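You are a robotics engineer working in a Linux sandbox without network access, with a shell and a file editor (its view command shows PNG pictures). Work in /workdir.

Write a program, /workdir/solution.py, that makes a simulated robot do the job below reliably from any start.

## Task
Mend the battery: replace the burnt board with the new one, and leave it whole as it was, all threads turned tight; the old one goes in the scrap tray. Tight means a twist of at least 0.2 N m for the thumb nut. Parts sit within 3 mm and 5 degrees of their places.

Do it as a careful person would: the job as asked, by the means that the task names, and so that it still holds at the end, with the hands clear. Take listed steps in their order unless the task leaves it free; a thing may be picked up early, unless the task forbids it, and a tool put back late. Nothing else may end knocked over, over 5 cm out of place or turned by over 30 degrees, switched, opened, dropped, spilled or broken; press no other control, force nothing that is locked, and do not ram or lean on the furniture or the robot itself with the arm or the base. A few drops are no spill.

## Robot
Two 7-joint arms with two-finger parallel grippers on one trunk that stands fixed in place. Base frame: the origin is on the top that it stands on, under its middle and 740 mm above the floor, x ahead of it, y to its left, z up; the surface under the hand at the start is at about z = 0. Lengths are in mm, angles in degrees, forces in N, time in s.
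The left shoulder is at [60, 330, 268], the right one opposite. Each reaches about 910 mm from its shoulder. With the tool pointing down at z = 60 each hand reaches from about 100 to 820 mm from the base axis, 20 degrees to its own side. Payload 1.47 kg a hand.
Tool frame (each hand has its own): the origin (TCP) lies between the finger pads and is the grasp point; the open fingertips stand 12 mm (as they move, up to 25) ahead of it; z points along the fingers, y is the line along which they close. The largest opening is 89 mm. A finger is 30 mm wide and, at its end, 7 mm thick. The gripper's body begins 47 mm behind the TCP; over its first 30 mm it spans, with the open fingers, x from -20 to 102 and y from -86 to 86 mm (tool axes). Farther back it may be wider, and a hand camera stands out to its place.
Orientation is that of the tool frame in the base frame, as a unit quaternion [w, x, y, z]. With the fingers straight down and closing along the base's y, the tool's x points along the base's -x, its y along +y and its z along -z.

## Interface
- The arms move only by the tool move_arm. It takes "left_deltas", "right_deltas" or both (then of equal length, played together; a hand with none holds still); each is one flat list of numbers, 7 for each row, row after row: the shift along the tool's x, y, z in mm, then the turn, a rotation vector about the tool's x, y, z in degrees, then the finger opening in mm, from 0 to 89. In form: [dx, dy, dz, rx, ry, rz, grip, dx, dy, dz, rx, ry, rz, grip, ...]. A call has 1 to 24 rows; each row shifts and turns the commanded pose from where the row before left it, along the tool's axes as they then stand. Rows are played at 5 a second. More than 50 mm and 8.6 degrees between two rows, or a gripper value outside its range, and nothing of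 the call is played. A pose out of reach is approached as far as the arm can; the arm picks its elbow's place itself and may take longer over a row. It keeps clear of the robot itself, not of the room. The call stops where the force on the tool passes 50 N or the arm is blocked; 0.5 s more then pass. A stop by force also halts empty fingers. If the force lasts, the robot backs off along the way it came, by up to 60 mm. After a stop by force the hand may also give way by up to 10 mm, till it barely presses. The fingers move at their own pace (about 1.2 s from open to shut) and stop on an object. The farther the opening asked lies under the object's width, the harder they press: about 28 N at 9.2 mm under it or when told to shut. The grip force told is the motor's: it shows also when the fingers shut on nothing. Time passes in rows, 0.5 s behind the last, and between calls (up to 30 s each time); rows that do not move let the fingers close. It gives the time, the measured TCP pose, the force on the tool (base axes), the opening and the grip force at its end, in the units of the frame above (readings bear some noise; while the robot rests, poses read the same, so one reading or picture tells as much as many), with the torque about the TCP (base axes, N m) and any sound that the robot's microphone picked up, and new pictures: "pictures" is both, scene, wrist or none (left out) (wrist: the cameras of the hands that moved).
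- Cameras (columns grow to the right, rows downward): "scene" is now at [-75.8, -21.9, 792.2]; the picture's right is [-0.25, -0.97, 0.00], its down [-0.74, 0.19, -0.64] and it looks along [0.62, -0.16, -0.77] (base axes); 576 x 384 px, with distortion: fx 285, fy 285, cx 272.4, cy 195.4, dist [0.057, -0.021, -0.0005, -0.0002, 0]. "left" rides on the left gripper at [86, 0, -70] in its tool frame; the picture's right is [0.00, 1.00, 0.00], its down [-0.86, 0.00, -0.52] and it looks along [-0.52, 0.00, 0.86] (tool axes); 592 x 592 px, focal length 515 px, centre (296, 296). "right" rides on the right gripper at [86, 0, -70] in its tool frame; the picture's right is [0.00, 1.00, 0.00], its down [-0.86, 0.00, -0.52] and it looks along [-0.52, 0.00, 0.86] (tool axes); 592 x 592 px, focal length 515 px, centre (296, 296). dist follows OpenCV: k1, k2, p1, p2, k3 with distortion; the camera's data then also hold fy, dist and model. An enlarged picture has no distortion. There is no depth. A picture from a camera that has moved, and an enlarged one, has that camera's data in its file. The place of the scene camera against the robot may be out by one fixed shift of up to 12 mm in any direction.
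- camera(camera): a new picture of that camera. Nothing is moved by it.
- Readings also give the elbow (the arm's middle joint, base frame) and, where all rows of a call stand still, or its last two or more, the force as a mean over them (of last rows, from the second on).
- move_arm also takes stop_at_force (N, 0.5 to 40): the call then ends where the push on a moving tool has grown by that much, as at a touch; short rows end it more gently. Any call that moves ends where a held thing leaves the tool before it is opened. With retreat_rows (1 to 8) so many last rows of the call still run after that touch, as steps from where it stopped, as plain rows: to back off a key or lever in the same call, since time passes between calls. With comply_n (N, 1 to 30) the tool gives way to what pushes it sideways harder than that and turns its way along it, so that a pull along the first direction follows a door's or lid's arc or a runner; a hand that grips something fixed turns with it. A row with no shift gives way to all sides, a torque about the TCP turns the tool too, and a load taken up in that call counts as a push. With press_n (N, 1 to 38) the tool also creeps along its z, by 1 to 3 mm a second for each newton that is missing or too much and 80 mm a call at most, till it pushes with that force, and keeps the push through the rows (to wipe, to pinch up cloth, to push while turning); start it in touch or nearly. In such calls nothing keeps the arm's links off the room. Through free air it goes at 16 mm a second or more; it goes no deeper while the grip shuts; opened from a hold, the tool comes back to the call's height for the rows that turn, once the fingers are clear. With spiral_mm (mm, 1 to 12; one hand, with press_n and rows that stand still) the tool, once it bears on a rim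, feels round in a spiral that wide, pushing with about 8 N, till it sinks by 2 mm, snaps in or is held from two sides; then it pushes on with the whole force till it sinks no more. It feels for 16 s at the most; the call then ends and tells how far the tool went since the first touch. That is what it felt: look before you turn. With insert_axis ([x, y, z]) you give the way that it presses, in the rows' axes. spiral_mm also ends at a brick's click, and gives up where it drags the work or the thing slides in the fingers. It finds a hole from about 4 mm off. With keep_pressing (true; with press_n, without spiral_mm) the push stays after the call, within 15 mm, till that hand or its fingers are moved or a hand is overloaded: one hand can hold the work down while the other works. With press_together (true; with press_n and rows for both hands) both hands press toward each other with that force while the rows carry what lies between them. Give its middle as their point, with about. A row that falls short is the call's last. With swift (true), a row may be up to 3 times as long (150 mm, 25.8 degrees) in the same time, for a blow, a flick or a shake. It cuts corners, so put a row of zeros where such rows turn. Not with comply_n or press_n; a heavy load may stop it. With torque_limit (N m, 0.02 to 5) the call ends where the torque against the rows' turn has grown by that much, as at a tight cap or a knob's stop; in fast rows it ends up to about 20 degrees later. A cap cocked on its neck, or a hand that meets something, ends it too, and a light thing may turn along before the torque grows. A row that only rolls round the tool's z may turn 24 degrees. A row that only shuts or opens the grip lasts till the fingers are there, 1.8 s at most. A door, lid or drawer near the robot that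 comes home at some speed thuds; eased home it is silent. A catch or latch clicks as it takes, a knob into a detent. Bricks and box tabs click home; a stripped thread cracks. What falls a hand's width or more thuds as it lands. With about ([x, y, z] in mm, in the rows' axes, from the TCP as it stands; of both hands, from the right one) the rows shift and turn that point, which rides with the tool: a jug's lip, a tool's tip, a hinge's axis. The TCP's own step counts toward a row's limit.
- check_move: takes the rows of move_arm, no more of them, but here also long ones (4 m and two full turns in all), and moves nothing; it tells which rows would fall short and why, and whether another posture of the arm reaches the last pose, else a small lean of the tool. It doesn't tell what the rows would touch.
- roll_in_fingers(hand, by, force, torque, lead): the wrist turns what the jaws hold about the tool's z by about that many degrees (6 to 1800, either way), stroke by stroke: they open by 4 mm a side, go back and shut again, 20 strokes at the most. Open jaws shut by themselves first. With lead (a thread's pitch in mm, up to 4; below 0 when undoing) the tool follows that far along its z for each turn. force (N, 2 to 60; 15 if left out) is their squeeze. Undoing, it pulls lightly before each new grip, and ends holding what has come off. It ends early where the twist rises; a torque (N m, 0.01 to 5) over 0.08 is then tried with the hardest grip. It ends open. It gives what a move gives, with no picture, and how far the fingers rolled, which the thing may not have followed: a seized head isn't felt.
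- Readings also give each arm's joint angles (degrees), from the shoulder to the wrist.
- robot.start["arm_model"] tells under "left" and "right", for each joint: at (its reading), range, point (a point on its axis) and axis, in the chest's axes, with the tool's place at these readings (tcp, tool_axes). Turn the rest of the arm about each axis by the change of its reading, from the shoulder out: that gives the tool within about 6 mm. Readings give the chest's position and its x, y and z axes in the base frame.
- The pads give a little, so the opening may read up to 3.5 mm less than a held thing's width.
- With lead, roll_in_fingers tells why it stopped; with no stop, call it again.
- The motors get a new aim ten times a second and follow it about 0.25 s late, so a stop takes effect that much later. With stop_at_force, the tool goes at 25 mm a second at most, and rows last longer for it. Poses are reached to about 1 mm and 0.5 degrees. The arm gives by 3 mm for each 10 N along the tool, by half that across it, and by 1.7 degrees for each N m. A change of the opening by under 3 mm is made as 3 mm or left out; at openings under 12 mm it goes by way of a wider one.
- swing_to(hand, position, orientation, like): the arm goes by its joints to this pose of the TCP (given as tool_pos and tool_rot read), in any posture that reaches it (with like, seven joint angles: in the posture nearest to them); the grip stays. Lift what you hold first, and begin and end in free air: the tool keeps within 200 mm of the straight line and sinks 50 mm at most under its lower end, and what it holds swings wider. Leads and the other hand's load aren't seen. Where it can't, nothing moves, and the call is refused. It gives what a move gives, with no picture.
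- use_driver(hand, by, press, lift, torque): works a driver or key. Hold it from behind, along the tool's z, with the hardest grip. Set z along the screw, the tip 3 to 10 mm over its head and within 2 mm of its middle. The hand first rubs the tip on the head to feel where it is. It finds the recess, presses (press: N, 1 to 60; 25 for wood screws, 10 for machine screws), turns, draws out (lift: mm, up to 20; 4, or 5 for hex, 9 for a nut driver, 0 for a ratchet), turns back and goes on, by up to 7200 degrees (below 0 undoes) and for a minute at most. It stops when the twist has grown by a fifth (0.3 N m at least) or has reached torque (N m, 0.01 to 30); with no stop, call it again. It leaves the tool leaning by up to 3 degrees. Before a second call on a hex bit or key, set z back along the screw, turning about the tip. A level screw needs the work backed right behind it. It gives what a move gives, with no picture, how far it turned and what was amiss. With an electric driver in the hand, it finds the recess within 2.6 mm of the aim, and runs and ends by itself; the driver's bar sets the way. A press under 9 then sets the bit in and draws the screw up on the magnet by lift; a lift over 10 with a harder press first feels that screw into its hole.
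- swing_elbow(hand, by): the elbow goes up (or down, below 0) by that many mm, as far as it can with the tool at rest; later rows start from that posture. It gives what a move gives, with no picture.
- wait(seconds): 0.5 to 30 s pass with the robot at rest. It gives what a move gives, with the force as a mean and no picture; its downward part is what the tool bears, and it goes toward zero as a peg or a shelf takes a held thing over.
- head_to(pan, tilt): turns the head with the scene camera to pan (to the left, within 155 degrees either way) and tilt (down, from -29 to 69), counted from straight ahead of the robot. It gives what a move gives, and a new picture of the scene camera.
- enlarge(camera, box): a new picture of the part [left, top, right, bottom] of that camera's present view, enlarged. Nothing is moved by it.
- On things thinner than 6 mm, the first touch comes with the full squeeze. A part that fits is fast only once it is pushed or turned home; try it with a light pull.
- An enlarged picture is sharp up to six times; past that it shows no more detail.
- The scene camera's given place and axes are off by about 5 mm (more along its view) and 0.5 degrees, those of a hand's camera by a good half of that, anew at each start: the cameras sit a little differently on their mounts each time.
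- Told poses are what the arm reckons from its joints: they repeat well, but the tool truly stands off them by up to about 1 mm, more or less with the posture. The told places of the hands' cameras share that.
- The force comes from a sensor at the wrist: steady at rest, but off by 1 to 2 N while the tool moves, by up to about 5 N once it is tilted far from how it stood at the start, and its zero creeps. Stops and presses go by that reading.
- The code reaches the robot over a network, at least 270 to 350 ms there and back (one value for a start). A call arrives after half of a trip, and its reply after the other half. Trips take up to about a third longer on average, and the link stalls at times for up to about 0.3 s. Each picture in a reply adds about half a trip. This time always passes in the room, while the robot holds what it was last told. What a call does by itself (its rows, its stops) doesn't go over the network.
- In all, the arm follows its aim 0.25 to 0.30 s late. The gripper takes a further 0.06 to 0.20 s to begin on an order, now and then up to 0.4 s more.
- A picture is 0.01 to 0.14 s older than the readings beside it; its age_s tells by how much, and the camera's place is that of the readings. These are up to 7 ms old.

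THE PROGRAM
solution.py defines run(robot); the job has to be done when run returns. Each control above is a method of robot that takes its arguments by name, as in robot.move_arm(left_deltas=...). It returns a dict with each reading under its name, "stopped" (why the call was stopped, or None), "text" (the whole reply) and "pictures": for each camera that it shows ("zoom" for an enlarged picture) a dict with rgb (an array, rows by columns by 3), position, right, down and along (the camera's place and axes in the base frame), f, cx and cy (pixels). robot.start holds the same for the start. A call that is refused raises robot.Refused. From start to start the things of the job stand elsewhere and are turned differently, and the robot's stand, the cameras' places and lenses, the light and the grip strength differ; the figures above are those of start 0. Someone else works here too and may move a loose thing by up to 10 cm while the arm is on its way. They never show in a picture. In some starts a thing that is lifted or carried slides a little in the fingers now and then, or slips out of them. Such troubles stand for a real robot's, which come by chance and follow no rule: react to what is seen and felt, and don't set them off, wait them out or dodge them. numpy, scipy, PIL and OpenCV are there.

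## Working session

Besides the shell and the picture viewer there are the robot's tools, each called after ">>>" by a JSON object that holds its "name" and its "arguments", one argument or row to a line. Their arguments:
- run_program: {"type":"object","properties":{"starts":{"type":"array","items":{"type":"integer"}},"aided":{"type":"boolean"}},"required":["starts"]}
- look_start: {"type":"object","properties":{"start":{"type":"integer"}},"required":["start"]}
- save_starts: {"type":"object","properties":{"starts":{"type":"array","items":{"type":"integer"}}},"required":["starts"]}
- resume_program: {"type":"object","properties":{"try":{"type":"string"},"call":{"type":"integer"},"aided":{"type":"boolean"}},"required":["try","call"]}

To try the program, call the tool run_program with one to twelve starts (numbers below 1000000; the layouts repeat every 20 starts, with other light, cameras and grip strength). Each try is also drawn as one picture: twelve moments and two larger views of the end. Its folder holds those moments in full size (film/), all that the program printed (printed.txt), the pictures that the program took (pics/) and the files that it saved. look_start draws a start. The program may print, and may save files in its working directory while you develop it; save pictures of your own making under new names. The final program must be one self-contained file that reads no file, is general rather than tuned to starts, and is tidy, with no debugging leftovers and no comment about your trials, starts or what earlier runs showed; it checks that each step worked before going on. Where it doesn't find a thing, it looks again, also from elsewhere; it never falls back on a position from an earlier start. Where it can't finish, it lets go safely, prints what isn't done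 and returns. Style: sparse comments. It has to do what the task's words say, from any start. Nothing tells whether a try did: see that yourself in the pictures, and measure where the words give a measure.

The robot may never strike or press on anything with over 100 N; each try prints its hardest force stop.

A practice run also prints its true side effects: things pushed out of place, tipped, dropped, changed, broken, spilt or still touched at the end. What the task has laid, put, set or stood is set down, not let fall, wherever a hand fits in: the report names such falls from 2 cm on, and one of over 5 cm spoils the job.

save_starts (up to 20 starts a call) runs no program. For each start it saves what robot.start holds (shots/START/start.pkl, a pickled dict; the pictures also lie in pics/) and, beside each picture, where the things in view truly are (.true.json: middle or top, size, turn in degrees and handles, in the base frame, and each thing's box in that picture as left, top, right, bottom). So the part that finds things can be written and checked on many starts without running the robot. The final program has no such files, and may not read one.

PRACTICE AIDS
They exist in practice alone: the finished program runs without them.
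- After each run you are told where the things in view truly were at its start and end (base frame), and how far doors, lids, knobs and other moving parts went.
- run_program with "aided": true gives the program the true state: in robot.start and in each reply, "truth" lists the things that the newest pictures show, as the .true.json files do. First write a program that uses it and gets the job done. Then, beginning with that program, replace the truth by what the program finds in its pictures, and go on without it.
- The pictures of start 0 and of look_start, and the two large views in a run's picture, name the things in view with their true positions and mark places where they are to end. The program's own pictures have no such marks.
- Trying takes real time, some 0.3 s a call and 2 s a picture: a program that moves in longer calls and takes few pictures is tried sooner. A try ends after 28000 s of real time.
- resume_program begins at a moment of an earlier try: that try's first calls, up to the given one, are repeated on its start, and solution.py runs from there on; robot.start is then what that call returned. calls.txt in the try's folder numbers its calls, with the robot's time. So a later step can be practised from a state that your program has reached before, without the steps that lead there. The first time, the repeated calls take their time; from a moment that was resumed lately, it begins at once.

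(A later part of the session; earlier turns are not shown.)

```bash
cd /workdir; cat dev/g_job.py
```

```text
# ---------------------------------------------------------------- the job

NUT_GRIP_Z = HATCH_TOP + 2.5 + TIP
NUT_WIDTH, NUT_OPEN, NUT_SHUT = NUT_GRIPS[0].width, NUT_GRIPS[0].opening, 13.0
THREAD_START = 78.0  # height of a nut that has sunk onto its stud
PITCH = 1.0
FEWEST_TURNS = 4.5  # a nut that stops sooner is jammed
FREE, TIGHT, AMPLE = 0.12, 0.22, 0.28  # twists in N m
DO_UP, UNDO = 1, -1
STROKES = ((-120, 10), (-150, 10), (-90, 10), (-95, 8), (-150, 8), (-45, 8), (-70, 6), (-145, 6), (0, 6))  # roll, rows
TRAY_ROOM = (69, 44)
ELBOW_ROOM = 250.0  # an arm that stands nearer to the bench's frame is only tucked away


class Job(Handler):
    def __init__(self, robot):
        super().__init__(robot)
        self.seat = flat(BAY_X, 0, BOARD_SEAT, 0)
        self.lid = flat(BAY_X, 0, PACK_TOP, 0)
        self.rolls = None  # the wrist's stroke at the stud in hand
        self.slack = 0.0  # the upward force that is read in free air above that stud

    def steps(self):
        bench = self.bench
        nuts = bench.studs.items()
        return [
            ("find the things", self.survey),
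            ("measure the pack", self.measure_pack),
            *[("take off a thumb nut", partial(self.remove_nut, *nut)) for nut in nuts],
            ("take off the hatch", partial(self.carry, bench.hatch)),
            ("put the burnt board in the scrap tray", partial(self.carry, bench.old, self.scrap_goals())),
            ("fit the new board", partial(self.carry, bench.new, [Goal(0, bench.pack, self.seat)])),
            ("fit the hatch", partial(self.carry, bench.hatch, [Goal(0, bench.pack, self.lid)])),
            *[("screw a thumb nut on tight", partial(self.fit_nut, *nut)) for nut in nuts],
            ("check the closed pack", self.inspect),
        ]

    def scrap_goals(self):
        goals = []
        for x, y, yaw in itertools.product((0, -15, 15), (0, -10, 10), range(0, 360, 10)):
            place = flat(x, y, TRAY_FLOOR, yaw)
            spare = (TRAY_ROOM - abs(apply(place, self.bench.old.hull)[:, :2])).min()
            if spare >= 0:
                goals.append(Goal((18 - spare) / 10, self.bench.tray, place))
        return goals

    def survey(self):
        bench, start = self.bench, self.robot.start["pictures"]
        views = [View(start[arm.side], arm) for arm in self.arms] + [View(start["scene"]), self.overview((380, 0))]
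        self.search_bench([bench.pack], views)
        self.workers = [arm for arm in self.arms if bench.to_back(arm.shoulder) > ELBOW_ROOM] or self.arms
        log("   back", bench.back, [arm.side for arm in self.workers])  # dbg
        for arm in self.arms:
            if arm not in self.workers:
                arm.tuck()
                views.append(self.overview((450, 100 * arm.sign)))
            elif bench.to_back(arm.tool[:3, 3]) < 150:
                self.stand_clear(arm)
                views.append(self.overview((380, 100 * arm.sign)))
        self.search_bench([bench.leaflet, bench.tray, bench.new], views)
        self.lay_out_pack()

    def search_bench(self, things, views):
        """Place the things roughly, and add views from elsewhere as long as one is missing."""
        for arm, least in ((None, 0.65), (self.workers[0], 0.6), (self.workers[-1], 0.4)):
            if arm:
                views += self.look_round(arm) + [self.overview((380, 150 * arm.sign))]
            things = [thing for thing in things if not self.spot(thing, views, least)]
            if self.bench.pack.pose is not None:
                self.bench.map(views)
            if not things:
                return
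        raise Missing(things[0])

    def lay_out_pack(self):
        bench = self.bench
        bench.hatch.pose, bench.old.pose = bench.pack.pose @ self.lid, bench.pack.pose @ self.seat
        for nut, x in bench.studs.items():
            nut.pose = bench.pack.pose @ flat(x, 0, HATCH_TOP, 0)

    def measure_pack(self):
        """Measure the pack with each arm. What its rough place was out by also corrects its neighbours."""
        bench, rough = self.bench, self.bench.pack.pose[:3, 3]
        arms = sorted(self.workers, key=lambda arm: -sum(self.stud_strain(arm, x) for x in STUDS_X))
        fitters = [arm for arm in arms if self.calibrate(arm)]
        if not fitters:
            raise Trouble("the pack can't be measured")
        for thing in bench.things:
            thing.fitters = fitters
        for thing in (bench.tray, bench.leaflet):
            thing.pose = pose(bench.pack.pose[:3, 3] - rough) @ thing.pose

    def calibrate(self, arm):
        """Find the pack's pose and the hand camera's true mounting from views all round."""
        pack, views = self.bench.pack, []
        self.use(arm)
        arm.opening = WIDE
        side = np.sign(arm.present_roll() or 1)
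        for x, z, roll in ((10, 240, 110), (-50, 180, 105), (110, 180, 35), (-30, 180, -35), (90, 180, -105),
                           (30, 220, -70), (30, 220, 0), (30, 220, 70)):
            if len(views) < 5 and self.travel(arm, arm.posed(apply(pack.pose, (x, 0, z)), roll * side)):
                views.append(arm.look())
        if len(views) < 4:
            return False
        T, _ = search(CLOSED_PACK, views[:1], pack.pose[:2, 3], 60, 0.0, 2.5)
        T, _ = fit(CLOSED_PACK, views[:1], T, (8, 8, 4, 1, 1, 3), (16, 10, 6))
        T, agree = fit(CLOSED_PACK, views, flat(*T[:2, 3], 0, yaw_of(T)), (8, 8, 0.3, 0.05, 0.05, 3),
                       (30, 20, 12, 7, 4, 3), (4, 4, 4, 0.7, 0.7, 0.7))
        log("   calibrated", arm.side, show(T), "%.2f" % agree, arm.mount[:3, 3], turn_of(arm.mount))  # dbg
        if agree < 0.6:
            arm.mount = np.eye(4)
            return False
        self.adopt_pack(arm, T)
        self.lay_out_pack()
        self.bench.map(views)
        return True

    # ---- thumb nuts

    def over_stud(self, arm, x, z, roll):
        return arm.posed(apply(self.bench.pack.pose, (x, 0, z)), roll)

    def wound(self, arm, x, z, roll):
        """Rows over a stud from the wrist's present roll to this one."""
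        return [self.over_stud(arm, x, z, r) for r in np.linspace(arm.present_roll(), roll, len(self.rolls))]

    def stud_strain(self, arm, x):
        return min(20, self.bench.strain(arm, self.over_stud(arm, x, NUT_GRIP_Z, 0)))

    def choose_stroke(self, arm, x, way):
        """Go above a stud, to the start of the widest stroke that the wrist can make. Returns whether it has one."""
        for low, rows in STROKES:
            rolls = low + ROLL_STEP * np.arange(rows + 1)
            stroke = [self.over_stud(arm, x, NUT_GRIP_Z, roll) for roll in rolls[::way]]
            above = [raised(T, HOVER + THREAD_START - HATCH_TOP) for T in stroke]
            if (min(self.bench.room(apply(T, hand(AJAR)), arm.held) for T in stroke) > 15
                    and self.travel(arm, above[0], stroke) and arm.can_follow(above)):
                self.rolls = rolls
                return True
        return False

    def straddle(self, nut, x, z):
        """Bring the open fingers of the arm that suits it down round a nut on its stud."""
        for arm in sorted(nut.fitters, key=lambda arm: self.stud_strain(arm, x) + self.change_cost(arm)):
            self.use(arm)
            arm.opening = AJAR
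            if self.choose_stroke(arm, x, UNDO):
                break
        else:
            raise Trouble("there is no room to turn a thumb nut")
        nut.fitters = [arm]
        self.check_pack(arm.look(), PACK._replace(rims=PACK.rims + moved(NUT.rims, pose((x, 0, nut.pose[2, 3])))))
        arm.opening = NUT_OPEN
        arm.follow([self.over_stud(arm, x, z + 22, self.rolls[-1])])
        self.slack = arm.force[2]
        if arm.feel(raised(arm.aim, -22), 4, 8):
            raise Missing(nut)
        return arm

    def check_nut(self, arm, nut):
        if abs(arm.gap - NUT_WIDTH) > 2.5:
            arm.fingers(NUT_OPEN)
            raise Missing(nut)

    def stays(self, arm):
        """Whether the nut in the fingers withstands a light pull. If not, it ends lifted off its stud."""
        return self.slack - arm.force[2] > 2.5 or arm.feel(raised(arm.aim, 8), 2, 5)

    def inch(self, arm, nut, x, first, last):
        """Turn a nut in small steps with the hardest grip, and give the twist after each."""
        arm.fingers(NUT_OPEN)
        arm.follow(self.wound(arm, x, NUT_GRIP_Z, first))
        zero, way = arm.twist, np.sign(last - first)
        arm.fingers(0.0)
        self.check_nut(arm, nut)
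        if way == UNDO:  # a nut that has dropped onto its stud catches there until it is pulled
            arm.feel(raised(arm.aim, 6), 2, 5)
        for roll in np.arange(first, last, 4 * way)[1:]:
            arm.play([self.over_stud(arm, x, NUT_GRIP_Z, roll)])
            yield way * (arm.twist - zero)

    def loosen(self, arm, nut, x):
        """Work a nut back until it runs free for longer than the fingers take to slip from rib to rib."""
        for _ in range(24):
            twists = []
            for twist in self.inch(arm, nut, x, self.rolls[-1], self.rolls[0]):
                twists.append(twist)
                if len(twists) > 8 and max(twists[-8:]) < FREE:
                    log("   loose", np.array(twists))  # dbg
                    return
        raise Trouble("a thumb nut doesn't come loose")

    def unscrew(self, nut, x):
        """Turn a nut back stroke by stroke, until a light pull lifts it off."""
        arm = self.straddle(nut, x, NUT_GRIP_Z)
        lead, z = PITCH * np.ptp(self.rolls) / 360, NUT_GRIP_Z + np.clip(nut.pose[2, 3] - HATCH_TOP, 0, 6)
        self.loosen(arm, nut, x)
        for _ in range(int(9 * PITCH / lead)):
            back = self.wound(arm, x, z, self.rolls[-1])
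            stroke = [self.over_stud(arm, x, z, roll) for roll in self.rolls[::UNDO]]
            openings = [arm.opening] + [NUT_OPEN] * len(back) + [NUT_SHUT] * (len(stroke) + 1)
            if arm.play(back[:1] + back + stroke + [raised(stroke[-1], 2.6)], openings):
                break
            self.check_nut(arm, nut)
            z = min(z + lead, NUT_GRIP_Z + 6.5)
            if not self.stays(arm):
                arm.held, arm.grip = nut, NUT_GRIPS[0]
                arm.follow([raised(arm.aim, 40)])
                return
        arm.fingers(NUT_OPEN)
        raise Missing(nut)

    def remove_nut(self, nut, x):
        for _ in range(5):
            try:
                self.unscrew(nut, x)
            except Missing:
                self.find(nut)
            self.carry(nut)
            if not self.bench.on_stud(nut):
                return
        raise Trouble("a thumb nut can't be taken off")

    def fit_nut(self, nut, x):
        goals = [Goal(0, self.bench.pack, flat(x, 0, THREAD_START, yaw)) for yaw in range(0, 360, 30)]
        for _ in range(5):
            self.carry(nut, goals, partial(self.start_thread, x))
            try:
                arm = self.active if self.active.held else self.straddle(nut, x, NUT_GRIP_Z + 5)
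                seated = self.screw_down(arm, nut, x)
                if seated:
                    self.tighten(arm, nut, x)
                arm.fingers(NUT_OPEN)
                arm.follow([raised(arm.aim, HOVER)])
                nut.pose = self.bench.pack.pose @ flat(x, 0, HATCH_TOP if seated else THREAD_START, 0)
                if seated:
                    return
                self.unscrew(nut, x)
            except Missing:
                self.find(nut)
        raise Trouble("a thumb nut doesn't go down its thread")

    def start_thread(self, x, arm, _):
        """Set the held nut on its stud and turn it until the thread holds it."""
        nut, pack = arm.held, self.bench.pack
        if not self.choose_stroke(arm, x, DO_UP):
            return False
        yaw = yaw_of(arm.aim) - yaw_of(arm.grip.pose) - yaw_of(pack.pose)
        goal = self.bring_over(arm, [Goal(0, pack, flat(x, 0, THREAD_START, yaw))])
        if goal is None:
            return False
        for count, shift in enumerate(NUDGES[:1] + NUDGES):
            place = goal.pose @ pose(apply(flat(0, 0, 0, yaw_of(arm.grip.pose)), shift))
            arm.follow([raised(place @ arm.grip.pose, 9)])
            if count < 2 or count % 3 == 0:
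                self.check_grip(arm, arm.look())
            arm.settle(raised(place @ arm.grip.pose, 7))
            self.slack = arm.force[2]
            arm.feel(raised(arm.aim, -9), 1.0)
            log("   nut", shift, "height %.2f" % nut.pose[2, 3])  # dbg
            if nut.pose[2, 3] < STUD_TOP - 0.4 and self.first_turn(arm):
                return True
        arm.follow([raised(arm.aim, 50)])
        return False

    def first_turn(self, arm):
        """One stroke from the start of the thread, undone if it jams. Returns whether the thread holds."""
        place = raised(arm.aim, -0.8) @ inv(arm.grip.pose)
        turns, first = np.arange(0, np.ptp(self.rolls), 8.2), arm.present_roll()
        helix = [place @ flat(0, 0, -PITCH * turn / 360, -turn) @ arm.grip.pose for turn in turns]
        if arm.play(helix, torque_limit=0.15):
            arm.play(helix[:np.searchsorted(turns, arm.present_roll() - first) + 1][::-1])
            helix = helix[:1]
        arm.play([raised(helix[-1], 3.4)] * 3)
        holds = self.stays(arm)
        arm.play(helix[-1:] if holds else [raised(T, 11) for T in helix[::-1]])
        return holds

    def screw_down(self, arm, nut, x):
        """Turn a nut from the start of its thread until it stops. Returns whether it went all the way."""
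        rolls, turns, stops = self.rolls, 0, 0
        if arm.held:
            arm.held, turns = None, (arm.present_roll() - rolls[0]) / 360
            arm.fingers(NUT_OPEN)
            arm.follow([self.over_stud(arm, x, NUT_GRIP_Z + 4.5, arm.present_roll())])
        while turns < 10 and stops < (1 if turns > FEWEST_TURNS else 3):
            z = NUT_GRIP_Z + max(0, 5.2 - PITCH * turns)
            back = self.wound(arm, x, z, rolls[0])
            arm.play(back + back[-1:], [NUT_OPEN] * len(back) + [NUT_SHUT])
            self.check_nut(arm, nut)
            stopped = arm.play([self.over_stud(arm, x, z, roll) for roll in rolls[1:]], torque_limit=0.15)
            stops = stops + 1 if stopped else 0
            turns += (arm.present_roll() - rolls[0]) / 360
        log("   turns %.2f" % turns)  # dbg
        return stops > 0 and turns > FEWEST_TURNS

    def tighten(self, arm, nut, x):
        """Turn on until the wrist feels the twist that is asked, with as much to spare as the grip gives."""
        twists = []
        for wanted in [AMPLE] * 3 + [TIGHT] * 5:
            first = np.clip(arm.present_roll() - 20, self.rolls[0], self.rolls[-1] - 60)
            twists += self.inch(arm, nut, x, first, first + 58)
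            log("   twists", np.array(twists[-14:]))  # dbg
            if max(twists) >= wanted:
                return
        raise Trouble("a thumb nut doesn't get tight")

    def inspect(self):
        """Look the pack over, from other sides as well where glare hides a nut."""
        arm, bench, unseen = self.active, self.bench, self.bench.nuts
        arm.opening = WIDE
        for roll in (np.clip(arm.present_roll(), -110, 110), -90, 90, 0):
            if self.travel(arm, arm.posed(apply(bench.pack.pose, (BAY_X, 0, 240)), roll)):
                view = arm.look()
                _, agree = fit(CLOSED_PACK, [view], bench.pack.pose, LEVEL)
                log("   closed", "%.2f" % agree)  # dbg
                unseen = [nut for nut in unseen if not (agree > 0.5 and self.sight(nut, view) and bench.on_stud(nut))]
                if not unseen:
                    return
        raise Trouble("the pack isn't seen to be whole")

    def withdraw(self):
        """Set down whatever is held and take the hands clear."""
        for arm in self.workers:
            with contextlib.suppress(Trouble, self.robot.Refused):
                if arm.held:
                    self.put(arm, self.bench.spots(arm.held))
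            with contextlib.suppress(Trouble, self.robot.Refused):
                if arm.held:
                    arm.feel(at_height(arm.aim, 20), 3)
                    self.let_go(arm)
            with contextlib.suppress(Trouble, self.robot.Refused):
                if not arm.held and arm.aim[2, 3] < 250:
                    arm.fingers(min(arm.gap + 7, WIDE))
                    arm.follow([at_height(arm.aim, 250)])


def run(robot):
    robot = Spy(robot)  # dbg
    job = Job(robot)
    steps = job.steps()
    for done, (name, step) in enumerate(steps):
        log("==", name)  # dbg
        try:
            step()
        except Exception as trouble:
            log(traceback.format_exc())  # dbg
            print(f"Stopped: {trouble}. Not done: " + "; ".join(name for name, _ in steps[done:]) + ".")
            break
    else:
        print("The new board is in, the pack is closed with both nuts tight, and the burnt board is in the tray.")
    job.withdraw()
```

```bash
cd /workdir; cat dev/d_shapes.py; cat tmp/x.py dev/x_state.py dev/x_flip.py dev/x_drop.py dev/build.sh
```

```text
# ---------------------------------------------------------------- shapes

# A patch is a level set of points that should show one colour. A rim is the edge of a face, across
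# which a layer of the picture falls; where the side wall shows beside the face, it is sought `drop`
# lower, or not at all. Bumps are parts that stand up and may hide a rim.
Patch = namedtuple("Patch", "colour weight points")
Rim = namedtuple("Rim", "layer drop points normals up", defaults=[Z])
Shape = namedtuple("Shape", "symmetry patches rims bumps", defaults=[()])


def patch(colour, weight, xs, ys, z):
    return Patch(colour, weight, lattice(xs, ys, [z]))


def rectangle(x, y, length, width, z, step=4.0):
    points, normals = [], []
    for normal, along, out, span in ((X, Y, length, width), (Y, X, width, length)):
        for sign, t in itertools.product((-1, 1), np.linspace(-0.45, 0.45, max(2, int(span / step)))):
            points.append((x, y, z) + sign * normal * out / 2 + along * span * t)
            normals.append(sign * normal)
    return np.array(points), np.array(normals)


def circle(x, y, radius, z, count, hole=False):
    angles = np.arange(count) * 2 * np.pi / count
    spokes = np.column_stack([np.cos(angles), np.sin(angles), np.zeros(count)])
    return (x, y, z) + radius * spokes, -spokes if hole else spokes


def border(colour, weight, length, width, z, step):
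    return Patch(colour, weight, rectangle(0, 0, length, width, z, step)[0])


def moved(rims, T):
    return [Rim(layer, drop, apply(T, points), normals @ T[:3, :3].T, T[:3, :3] @ up)
            for layer, drop, points, normals, up in rims]


PACK_TOP, HATCH_TOP, STUD_TOP, BOARD_SEAT, TRAY_FLOOR = 68.0, 72.0, 80.0, 50.0, 4.0
BAY_X, STUDS_X = 30.0, (-40.0, 100.0)
PACK_ROOF = lattice((-130, 130), (-45, 45), [PACK_TOP])
BAY_MOUTH = lattice((BAY_X - 51, BAY_X + 51), (-29, 29), [PACK_TOP])
LABEL = lattice((-123.6, -64.8), (-25.3, 25.3), [PACK_TOP])
LEAFLET_SLOPE = np.tan(np.radians(30))

NUT = Shape(0, [
    Patch("yellow", 2, circle(0, 0, 8.5, 15, 12)[0]),
    Patch("not yellow", 1, circle(0, 0, 24, 8, 16)[0]),
], [
    Rim("warm", None, *circle(0, 0, 12.3, 15, 48)),
    Rim("light", 0, *circle(0, 0, 3.2, 15, 24, hole=True)),
])
HELD_NUT = NUT._replace(rims=[Rim("warm", 0, *circle(0, 0, 12.0, 15, 48)), NUT.rims[1]])
UPTURNED_NUT = NUT._replace(rims=[Rim("warm", None, *circle(0, 0, 12.3, 10.8, 48)), NUT.rims[1]])
STANDING_NUT = Shape(360, [
    patch("yellow", 1, (-3, 0, 3), (-3, 3), 25),
    patch("yellow", 1, (-3, 3), (-9, 9), 21.5),
    patch("yellow", 1, [7.7], (-3, 0, 3), 19.5),
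    patch("not yellow", 1, [-8], (-3, 0, 3), 21),
    patch("not yellow", 1, (-8.5, 8.5), (-10, 10), 20),
    NUT.patches[1],
], moved([
    Rim("warm", None, *circle(0, 0, 12.5, 5.3, 48)),
    Rim("warm", None, *circle(0, 0, 12.5, -5.3, 48), -Z),
    Rim("warm", None, *circle(0, 0, 7.2, -9.7, 24), -Z),
    Rim("light", 0, *circle(0, 0, 3.2, 5.3, 16, hole=True)),
    Rim("light", 0, *circle(0, 0, 3.2, -9.7, 16, hole=True), -Z),
], pose((0, 0, 12.7), (0, -90, 0))) + [
    Rim("warm", 0, lattice(range(-4, 5, 2), [13.2 * side], [15]), np.tile(side * Y, (5, 1))) for side in (-1, 1)
])
HATCH = Shape(180, [
    border("grey", 2, 160, 66, 4, 12),
    patch("grey", 1, (-50, -40, 40, 50), (-18, 0, 18), 4),
    border("not grey", 3, 180, 85, 2, 12),
], [
    Rim("light", None, *rectangle(0, 0, 170.3, 76.3, 4)),
    Rim("light", 0, *circle(-70, 0, 3.9, 4, 16, hole=True)),
    Rim("light", 0, *circle(70, 0, 3.9, 4, 16, hole=True)),
])
UPTURNED_HATCH = Shape(180, [p._replace(points=p.points + 17 * Z) for p in HATCH.patches],
                       moved(HATCH.rims, pose(17 * Z)))
BOARD = Shape(360, [
    border("blue", 2, 86, 44, 2, 10),
    patch("yellow", 1, (38, 42), (7, 13, 19), 8),
    border("not blue", 2, 112, 68, 0, 10),
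], [
    Rim("bluish", 2, *rectangle(0, 0, 96, 52, 2, 2.5)),
    Rim("bluish", 0, *circle(-40, 16, 2.6, 2, 10, hole=True)),
    Rim("bluish", 0, *circle(40, -8, 2.6, 2, 10, hole=True)),
], [lattice((-15, 15), (-9, 9), (2, 16)), lattice((35, 45), (3, 25), (2, 9))])
NEW_BOARD = BOARD._replace(patches=BOARD.patches + [
    patch("grey", 0.7, (-10, 0, 10), (-5.2, -1.7, 1.7, 5.2), 16), border("not red", 0.7, 124, 80, 0, 20)])
BURNT_BOARD = BOARD._replace(patches=BOARD.patches + [patch("not grey", 0.7, (-10, 0, 10), (-5.2, 1.7, 5.2), 16)])
UPTURNED_BOARD = Shape(180, [
    border("blue", 1, 86, 44, 16, 10),
    patch("blue", 3, (-10, 0, 10), (-5, 0, 5), 16),
    border("not blue", 1, 112, 68, 16, 10),
], [
    Rim("bluish", 2, *rectangle(0, 0, 96, 52, 16, 2.5)),
])
TRAY = Shape(180, [
    border("red", 2, 146, 96, 28, 12),
    border("not red", 1, 182, 132, 15, 12),
], [
    Rim("reddish", None, *rectangle(0, 0, 160, 110, 29)),
])
PACK = Shape(360, [], [
    Rim("warm", 0, *rectangle(-94.2, 0, 58.8, 50.6, PACK_TOP, 2.5)),
    Rim("slate", None, *rectangle(0, 0, 259.8, 89.8, PACK_TOP)),
])
CLOSED_PACK = Shape(360, [
    patch("yellow", 2, (-113, -93, -73), (-17, 0, 17), PACK_TOP),
    patch("not yellow", 1, (-113, -93, -73), (-37, 37), PACK_TOP),
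    patch("yellow", 1, np.add.outer(STUDS_X, (-6, 6)).ravel(), (-6, 6), 87),
    patch("grey", 2, np.arange(-15, 80, 15), (-28, -18, 18, 28), HATCH_TOP),
    border("green", 2, 380, 220, 0, 30),
], PACK.rims + moved(HATCH.rims[:1], pose((BAY_X, 0, PACK_TOP)))
   + [rim for x in STUDS_X for rim in moved(NUT.rims, pose((x, 0, HATCH_TOP)))])
OPEN_PACK = Shape(360, [], PACK.rims + [Rim("warm", 0, *rectangle(BAY_X + 54, 0, 6.4, 40.3, PACK_TOP, 2.0))])
LEAFLET = Shape(360, [
    patch("green", 3, np.arange(-200, 201, 25), (-108, -125), 0),
    patch("green", 2, (-240, -222, 222, 240), (-105, -90, -70), 0),
    patch("grey", 2, np.arange(-200, 201, 25), [-96 + 12 * LEAFLET_SLOPE], 12),
    patch("not green", 1, np.arange(-195, 196, 65), [-96 + 45 * LEAFLET_SLOPE], 45),
    patch("not green", 2, np.arange(-195, 196, 65), [-96 + 245 * LEAFLET_SLOPE], 245),
    patch("yellow", 1, (-175, -168, -38, -30), [-96 + 76 * LEAFLET_SLOPE], 76),
    patch("yellow", 0.5, (87, 97), [-96 + 58 * LEAFLET_SLOPE], 58),
], [])


# ---------------------------------------------------------------- finding and measuring

def evidence(views, colour, points):
    """+1 where the points show this colour, -1 where they don't, 0 where no view has them."""
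    seen = [view.in_sight(points) for view in views]
    votes = np.array([(2 * view.read(colour, view.project(points)) - 1) * s for view, s in zip(views, seen)])
    mean = votes.sum(0) / np.maximum(np.sum(seen, axis=0), 1)
    mat = {"green": 1, "not green": -1}.get(colour, 0)
    return np.where((mat * votes).max(0) > 0.8, mat, mean)  # mat that one view shows may be hidden in the others


def likeness(shape, views, T):
    return np.average([evidence(views, p.colour, apply(T, p.points)).mean() for p in shape.patches],
                      weights=[p.weight for p in shape.patches])


def search(shape, views, centre, radius, z=0.0, step=4.0, within=None, yaws=None):
    """The most likely level pose at height z around centre, and its likeness from -1 to 1."""
    pad = int(max(norm(p.points[:, :2]).max() for p in shape.patches) / step) + 2
    inner = 2 * int(radius / step) + 1
    axis = (np.arange(inner + 2 * pad) - pad - inner // 2) * step
    grid = np.stack(np.meshgrid(centre[0] + axis, centre[1] + axis, [z], indexing="ij"), -1)[:, :, 0]
    maps = [np.float32(evidence(views, p.colour, grid + Z * p.points[0, 2]) * p.weight / len(p.points))
            for p in shape.patches]
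    barred = 0 if within is None else 100 * ~within(grid[pad:-pad, pad:-pad])
    best, turn = (-np.inf, None), min(10.0, np.degrees(2.0 / pad))
    for yaw in np.arange(*(yaws or (0, max(shape.symmetry, 1))), turn):
        total = np.zeros((inner, inner), np.float32)
        for votes, p in zip(maps, shape.patches):
            for i, j, _ in np.rint(apply(flat(0, 0, 0, yaw), p.points) / step).astype(int) + pad:
                total += votes[i:i + inner, j:j + inner]
        total = cv2.GaussianBlur(total, (0, 0), 0.7) - barred
        i, j = np.unravel_index(total.argmax(), total.shape)
        if total[i, j] > best[0]:
            best = total[i, j], flat(*grid[i + pad, j + pad], yaw)
    return best[1], likeness(shape, views, best[1])


def edge_points(view, T, rim, reach):
    """Rim points, the pixels where they are seen, the direction across the edge, and how many were due."""
    to_eye = unit(apply(inv(T), view.camera[:3, 3]) - rim.points)
    face, wall = to_eye @ rim.up > 0.15, (to_eye * rim.normals).sum(1) > 0
    points = rim.points - np.outer(wall, rim.up) * (rim.drop or 0)
    due = view.in_sight(apply(T, points), reach + 2) & view.in_sight(apply(T, points + 1.5 * rim.normals))
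    due &= face != wall if rim.drop is None else face
    points, normals = points[due], rim.normals[due]
    pixels = view.project(apply(T, points))
    along, outward = np.cross(rim.up, normals), normals + rim.up * (rim.drop is None)
    across = unit(view.project(apply(T, points + 0.1 * along)) - pixels)[:, ::-1] * (1, -1)
    across *= np.sign(((view.project(apply(T, points + 0.1 * outward)) - pixels) * across).sum(1))[:, None]
    offsets = np.arange(-reach - 2, reach + 2.1, 0.5)
    profile = view.read(rim.layer, pixels[:, None] + offsets[:, None] * across[:, None])
    fall, offsets = profile[:, :-4] - profile[:, 4:], offsets[2:-2]
    peak = (fall * (1 - 0.4 * (offsets / (reach + 1)) ** 2))[:, 2:-2].argmax(1) + 2
    near = peak[:, None] + np.arange(-2, 3)
    top = np.take_along_axis(fall, near, 1)
    weights = np.maximum(top - top.min(1, keepdims=True), 1e-6)
    found = pixels + across * ((weights * offsets[near]).sum(1) / weights.sum(1))[:, None]
    clear = (top[:, 2] > 0.08) & (top[:, 2] >= top[:, [0, 4]].max(1))
    return points[clear], found[clear], across[clear], len(points)


def fit(shape, views, start, play, reaches=(12, 7, 4, 3), mount_play=None):
    """Refine a pose on the edges. Returns it with the share of edge points that agree.

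    play is how far the pose may be off: mm along and degrees about its x, y, z.
    With mount_play the mounting of the views' hand camera is refined as well.
    """
    scale = np.array([*play, *(mount_play or ())], float)
    arm = views[0].arm
    mount = arm and arm.mount

    def placed(x):
        change = x * scale
        if mount_play:
            arm.mount = mount @ pose(change[6:9], change[9:])
        return start @ pose(change[:3], change[3:6])

    def misses(x):
        T = placed(x)
        return np.concatenate([((view.project(apply(T, points)) - found) * across).sum(1)
                               for view, points, found, across in matches])

    def cost(x):
        miss = misses(x)
        return np.concatenate([np.sign(miss) * np.sqrt(np.log1p((miss / width) ** 2)), x])

    x = np.zeros(len(scale))
    for reach in reaches:
        matches, due, width = [], 0, reach / 4
        T = placed(x)
        for view in views:
            for bump in shape.bumps:
                view = view.behind(apply(T, bump))
            points, found, across, counts = zip(*[edge_points(view, T, rim, reach) for rim in shape.rims])
            matches.append((view, np.vstack(points), np.vstack(found), np.vstack(across)))
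            due += sum(counts)
        x = least_squares(cost, x, max_nfev=12).x
    return placed(x), (abs(misses(x)) < 1.5).sum() / max(due, 20)




def restore(robot, cal, poses, active):
    """test only: the job's knowledge at a resumed moment"""
    job = Job(robot); b = job.bench
    for arm in job.arms:
        arm.opening = arm.gap
        if arm.side in cal:
            T, p, t = cal[arm.side]; arm.mount = pose(p, t); job.pack_by_arm[arm] = T
    job.workers = [a for a in job.arms if a.side in cal]
    job.active = job.arms[active == "right"]; b.pack.pose = job.pack_by_arm[job.active]
    for t, T in zip(b.things[1:], poses): t.pose = T
    for t in b.things: t.fitters = job.workers
    b.map([job.overview((380, 0)), job.overview((380, 150)), job.overview((380, -200))])
    return job


def run(robot):
    robot = Spy(robot)
    job = restore(robot, {"left": (flat(258.8, 60.2, 0, -89.9), (0.19, -0.06, 0.08), (0.25, -0.1, 0.14)), "right": (flat(261, 59.2, 0, -90), (0.87, 2.96, 3.48), (0, 0.12, 0.46))},
                  [flat(272, -278, 0, -69), flat(512, -76, 0, -81), flat(418, 297, 70, 0), flat(260, 29, 50, -90), flat(241, 285, 0, -114), flat(605, 338, 0, 0), flat(400.7, 201, 0, 0)], "left")
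    b = job.bench
    try:
        job.find(b.hatch)
        job.carry(b.hatch)
    except Exception:
        log(traceback.format_exc())
    job.withdraw()


def restore(robot, cal, poses, active):
    """test only: the job's knowledge at a resumed moment"""
    job = Job(robot); b = job.bench
    for arm in job.arms:
        arm.opening = arm.gap
        if arm.side in cal:
            T, p, t = cal[arm.side]; arm.mount = pose(p, t); job.pack_by_arm[arm] = T
    job.workers = [a for a in job.arms if a.side in cal]
    job.active = job.arms[active == "right"]; b.pack.pose = job.pack_by_arm[job.active]
    for t, T in zip(b.things[1:], poses): t.pose = T
    for t in b.things: t.fitters = job.workers
    b.map([job.overview((380, 0)), job.overview((380, 150)), job.overview((380, -200))])
    return job


def run(robot):
    robot = Spy(robot); job = Job(robot); b = job.bench
    for arm in job.arms: arm.opening = arm.gap
    job.active = job.arms[1]
    b.pack.pose = flat(259.9, -91.0, 0, -90)
    job.arms[0].mount = pose((-1.04, -1.2, 4.79), (-0.06, 0.22, -0.19)); job.arms[1].mount = pose((-0.39, 0.07, 4.33), (0.23, 0.31, -0.15))
    job.pack_by_arm = {job.arms[0]: flat(260.8, -90.2, 0, -90.2), job.arms[1]: b.pack.pose}
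    b.tray.pose = flat(214, -356, 0, -96); b.leaflet.pose = flat(509, -139, 0, -82)
    b.old.pose = flat(215, -356, 4, -96); b.hatch.pose = flat(319, 240, 0, 0)
    b.nuts[0].pose = flat(319, 140, 0, 0); b.nuts[1].pose = flat(160, -120, 0, 0)
    b.new.pose = flat(215, 91, 120, 96)
    for t in b.things: t.fitters = job.arms
    b.map([job.overview((380, 0)), job.overview((380, 150))])
    try:
        job.find(b.new)
        job.carry(b.new, [Goal(0, b.pack, job.seat)])
    except Exception:
        log(traceback.format_exc())
    job.withdraw()


class Dropper(Spy):
    """test only: opens the fingers in mid-carry, so that the recovery is exercised"""
    job = None
    def move_arm(s, **k):
        call = Spy.__getattr__(s, "move_arm")
        side = "left" if "left_deltas" in k else "right"
        arm = s.job and s.job.arms[side == "right"]
        rows = np.reshape(k[side + "_deltas"], (-1, 7))
        free = arm and arm.held and len(k) == 1 and norm(rows[:, :3]).sum() > 30 and arm.tool[2, 3] > 45
        if free and s.drops.get(arm.held.name, 0) < 2 and s.rng.random() < (0.4 if len(rows) > 5 else 0.08):
            s.drops[arm.held.name] = s.drops.get(arm.held.name, 0) + 1
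            i, g = s.rng.integers(len(rows)), rows[0, 6]
            rows = np.vstack([rows, np.zeros((4, 7))])[:i + 5]
            rows[i:, 6] = min(89, arm.gap + 7); rows[i + 3:, :6] = 0; rows[-1, 6] = g
            rows = np.vstack([rows, rows[-1:]])
            for part in np.array_split(rows, 1 + len(rows) // 25):
                r = call(**{side + "_deltas": part.ravel().tolist()})
                if r["stopped"]: return r
            log("   DROPPED", arm.held.name, r[side + "_tool_pos"], [(x["centre"], x["tilt"]) for x in s.truth if x["name"][:5] == arm.held.name[:5] or x["name"][-5:] == arm.held.name[-5:] == "hatch"])
            return dict(r, stopped="the held thing left the tool; the commanded pose is now the measured one")
        return call(**k)


def run(robot):
    robot = Dropper(robot)
    robot.rng, robot.drops = np.random.default_rng(int(abs(robot.start["left_tool_pos"][0] * 1000 + robot.start["pictures"]["scene"]["position"][0] * 10)) + SEED), {}
    job = robot.job = Job(robot)
    steps = job.steps()
    for done, (name, step) in enumerate(steps):
        log("==", name)
        try:
            step()
        except Exception as trouble:
            log(traceback.format_exc())
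            print(f"Stopped: {trouble} ({name})")
            break
    else:
        print("done", robot.drops)
    robot.job = None
    job.withdraw()
SEED = 0
#!/bin/bash
# build.sh dev [extra.py] | final
cd /workdir
if [ "$1" = final ]; then cat dev/a_geom.py dev/b_arm.py dev/c_view.py dev/d_shapes.py dev/e_bench.py dev/f_handle.py dev/g_job.py | grep -v '# dbg$' > solution.py
else cat dev/a_geom.py dev/spy.py dev/b_arm.py dev/c_view.py dev/d_shapes.py dev/e_bench.py dev/f_handle.py dev/g_job.py $2 > solution.py; fi
python3 -m py_compile solution.py && wc -l solution.py
```

```bash
cd /workdir; grep -v "^ *sight" runs/051_start393/log.txt | cut -c1-190 | grep -E "seen|way|put|MISS|calib|stop|Trouble|left the" | head -120; cat runs/051_start393/printed.txt
```

```text
   seen hatch 0.96 (425.4 232.5 0.2|2.2 0.0) 1
   way hatch left 20.5 grip 0/20 (420.0 440.0 0.0|60.1 0.0) rolls -24 -56 stretch 225 244 z 96
   seen hatch 0.87 (425.2 232.7 16.7|2.3 0.2) 0
   way hatch left 6.1 grip 0/0 (420.0 420.0 0.0|60.1 0.0) rolls -17 -46 stretch 304 295 z 102
   seen hatch 0.85 (424.5 232.5 16.7|2.3 0.2) 0
   way hatch left 6.1 grip 0/0 (420.0 420.0 0.0|60.1 0.0) rolls -17 -46 stretch 303 295 z 102
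#18 move_ L {'stop_at_force': 8} t437 n9 g28.0 p[424.6,231.9,47.3] yaw2.5 tilt0.2 q[-28,4,43,147,-7,29,22] F[0.1,-0.1,0.5] Mz0.00 gap28.1/0 
   MISSING hatch
   seen hatch 0.95 (424.6 232.6 -0.0|2.2 0.0) 1
   way hatch right 21.7 grip 0/40 (400.0 420.0 0.0|60.1 0.0) rolls 76 10 stretch 521 609 z 86
   seen hatch 0.89 (426.1 232.4 17.2|2.1 0.3) 0
   way hatch right 9.0 grip 180/0 (140.0 140.0 0.0|-89.9 0.0) rolls -125 -10 stretch 594 401 z 150
   way hatch right 9.0 grip 180/0 (120.0 140.0 0.0|-89.9 0.0) rolls -125 -7 stretch 594 398 z 150
   way hatch right 13.0 grip 0/0 (140.0 140.0 0.0|90.1 0.0) rolls 55 -10 stretch 594 401 z 150
   way hatch right 13.0 grip 0/0 (120.0 140.0 0.0|90.1 0.0) rolls 55 -7 stretch 594 398 z 150
   way hatch right 17.7 grip 0/20 (380.0 360.0 0.0|30.0 0.0) rolls 63 41 stretch 548 618 z 106
   seen hatch 0.99 (426.7 231.9 -0.1|2.1 0.0) 1
   way hatch left 25.0 grip 180/-20 (420.0 440.0 0.0|60.0 0.0) rolls 157 124 stretch 227 244 z 96
   seen hatch 0.86 (425.3 233.3 16.6|2.2 0.1) 0
   way hatch left 8.2 grip 180/0 (420.0 420.0 0.0|-119.9 0.0) rolls 163 -46 stretch 303 295 z 102
   seen hatch 0.86 (424.6 233.0 16.6|2.2 0.2) 0
   way hatch left 8.2 grip 180/0 (420.0 420.0 0.0|-119.9 0.0) rolls 163 -46 stretch 303 295 z 102
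#71 move_ L {'stop_at_force': 8} t514 n9 g28.0 p[425.0,232.9,47.2] yaw-178.1 tilt0.1 q[29,3,-14,147,1,28,-164] F[0.7,-0.4,0.6] Mz0.00 gap28.1/0 
   MISSING hatch
   seen hatch 0.96 (424.0 232.3 -0.2|2.2 0.0) 1
   way hatch left 24.3 grip 180/40 (420.0 440.0 0.0|-119.9 0.0) rolls 166 -78 stretch 478 215 z 270
   seen hatch 0.86 (424.3 232.8 17.2|2.3 0.3) 0
   way hatch left 10.0 grip 0/0 (420.0 420.0 0.0|60.1 0.0) rolls -17 -46 stretch 303 295 z 102
   seen hatch 0.87 (424.7 232.9 16.6|2.3 0.2) 0
   way hatch left 10.0 grip 0/0 (420.0 420.0 0.0|60.1 0.0) rolls -17 -46 stretch 303 295 z 102
#90 move_ L {'stop_at_force': 8} t553 n9 g28.0 p[425.2,232.0,46.5] yaw2.4 tilt0.4 q[23,3,-8,147,1,29,16] F[0.5,-0.2,0.5] Mz0.01 gap27.5/0 
   MISSING hatch
   seen hatch 0.96 (424.5 233.0 -0.2|2.2 0.0) 1
   way hatch left 25.2 grip 0/20 (420.0 440.0 0.0|60.1 0.0) rolls -24 -56 stretch 224 244 z 96
   seen hatch 0.88 (425.2 233.2 16.5|2.3 0.2) 0
   way hatch left 12.2 grip 180/0 (420.0 420.0 0.0|-119.9 0.0) rolls 163 -46 stretch 304 295 z 101
   seen hatch 0.86 (424.7 233.2 -0.4|-177.7 0.2) 1
   way hatch right 25.6 grip 0/40 (400.0 420.0 0.0|60.1 0.0) rolls 76 10 stretch 522 609 z 85
   seen hatch 0.98 (426.3 232.5 0.2|2.2 0.1) 1
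   way hatch right 25.6 grip 0/40 (400.0 420.0 0.0|60.1 0.0) rolls 76 10 stretch 522 609 z 86
#115 move_ R {'stop_at_force': 8} t605 n9 g86.0 p[420.0,232.0,31.6] yaw2.2 tilt40.0 q[43,50,30,90,-81,55,116] F[-0.7,-0.7,0.2] Mz0.05 gap86.4/0 
#117 move_ R {'stop_at_force': 12} t609 n6 g64.0 p[420.4,231.8,51.8] yaw2.2 tilt40.0 q[42,47,31,91,-80,56,114] F[-0.2,-0.6,-0.4] Mz0.04 gap76.0/24 
#126 move_ R {'stop_at_force': 4} t624 n12 g64.0 p[396.8,414.9,31.9] yaw59.9 tilt40.0 q[43,75,41,56,-78,27,46] F[0.9,0.5,1.2] Mz0.04 gap76.0/24 stopped in row 12 (right hand): TOUCH
   put hatch [0. 0. 0.] height 0.49
   seen hatch 1.00 (400.2 419.8 -0.4|59.9 0.0) 1
   way hatch right 5.6 grip 0/57 (420.0 440.0 0.0|-120.0 0.0) rolls 22 -142 stretch 529 585 z 150
   seen hatch -0.39 (449.8 459.3 -0.0|148.3 0.0) 0
   MISSING hatch
   seen hatch 1.00 (445.4 499.4 -0.6|60.0 0.0) 1
   way hatch right 6.0 grip 0/57 (420.0 440.0 0.0|-120.0 0.0) rolls 18 -142 stretch 616 585 z 150
   seen hatch 1.00 (445.5 499.3 -0.7|60.0 0.0) 1
   way hatch right 6.0 grip 0/57 (420.0 440.0 0.0|-120.0 0.0) rolls 18 -142 stretch 616 585 z 150
#147 move_ R {'stop_at_force': 8} t655 n10 g86.0 p[408.4,435.1,28.7] yaw59.8 tilt56.6 q[73,76,-18,58,-15,-10,35] F[0.6,-0.7,0.9] Mz0.08 gap86.0/0 the right wrist leant on something, up to 5 
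#149 move_ R {'stop_at_force': 12} t659 n5 g64.0 p[408.3,434.7,47.7] yaw59.8 tilt56.6 q[72,73,-17,61,-16,-10,34] F[0.6,-0.6,-0.5] Mz0.06 gap76.0/24 the right wrist leant on something, up to 
#158 move_ R {'stop_at_force': 4} t679 n12 g64.0 p[407.4,418.3,115.2] yaw-120.7 tilt73.0 q[92,79,-56,73,-8,-32,-115] F[0.6,-1.9,2.6] Mz0.14 gap76.0/24 
   put hatch [0. 0. 0.] height -0.20
   seen hatch 0.00 False 2
   seen hatch 0.00 False 2
   seen hatch 0.00 False 2
   seen hatch 0.00 False 2
   seen hatch 0.00 False 2
   seen hatch 0.00 False 2
   seen hatch 0.00 False 2
   seen hatch 0.00 False 2
   seen hatch 0.00 False 2
   seen hatch 1.00 (429.9 452.1 -0.0|59.4 0.0) 0
```

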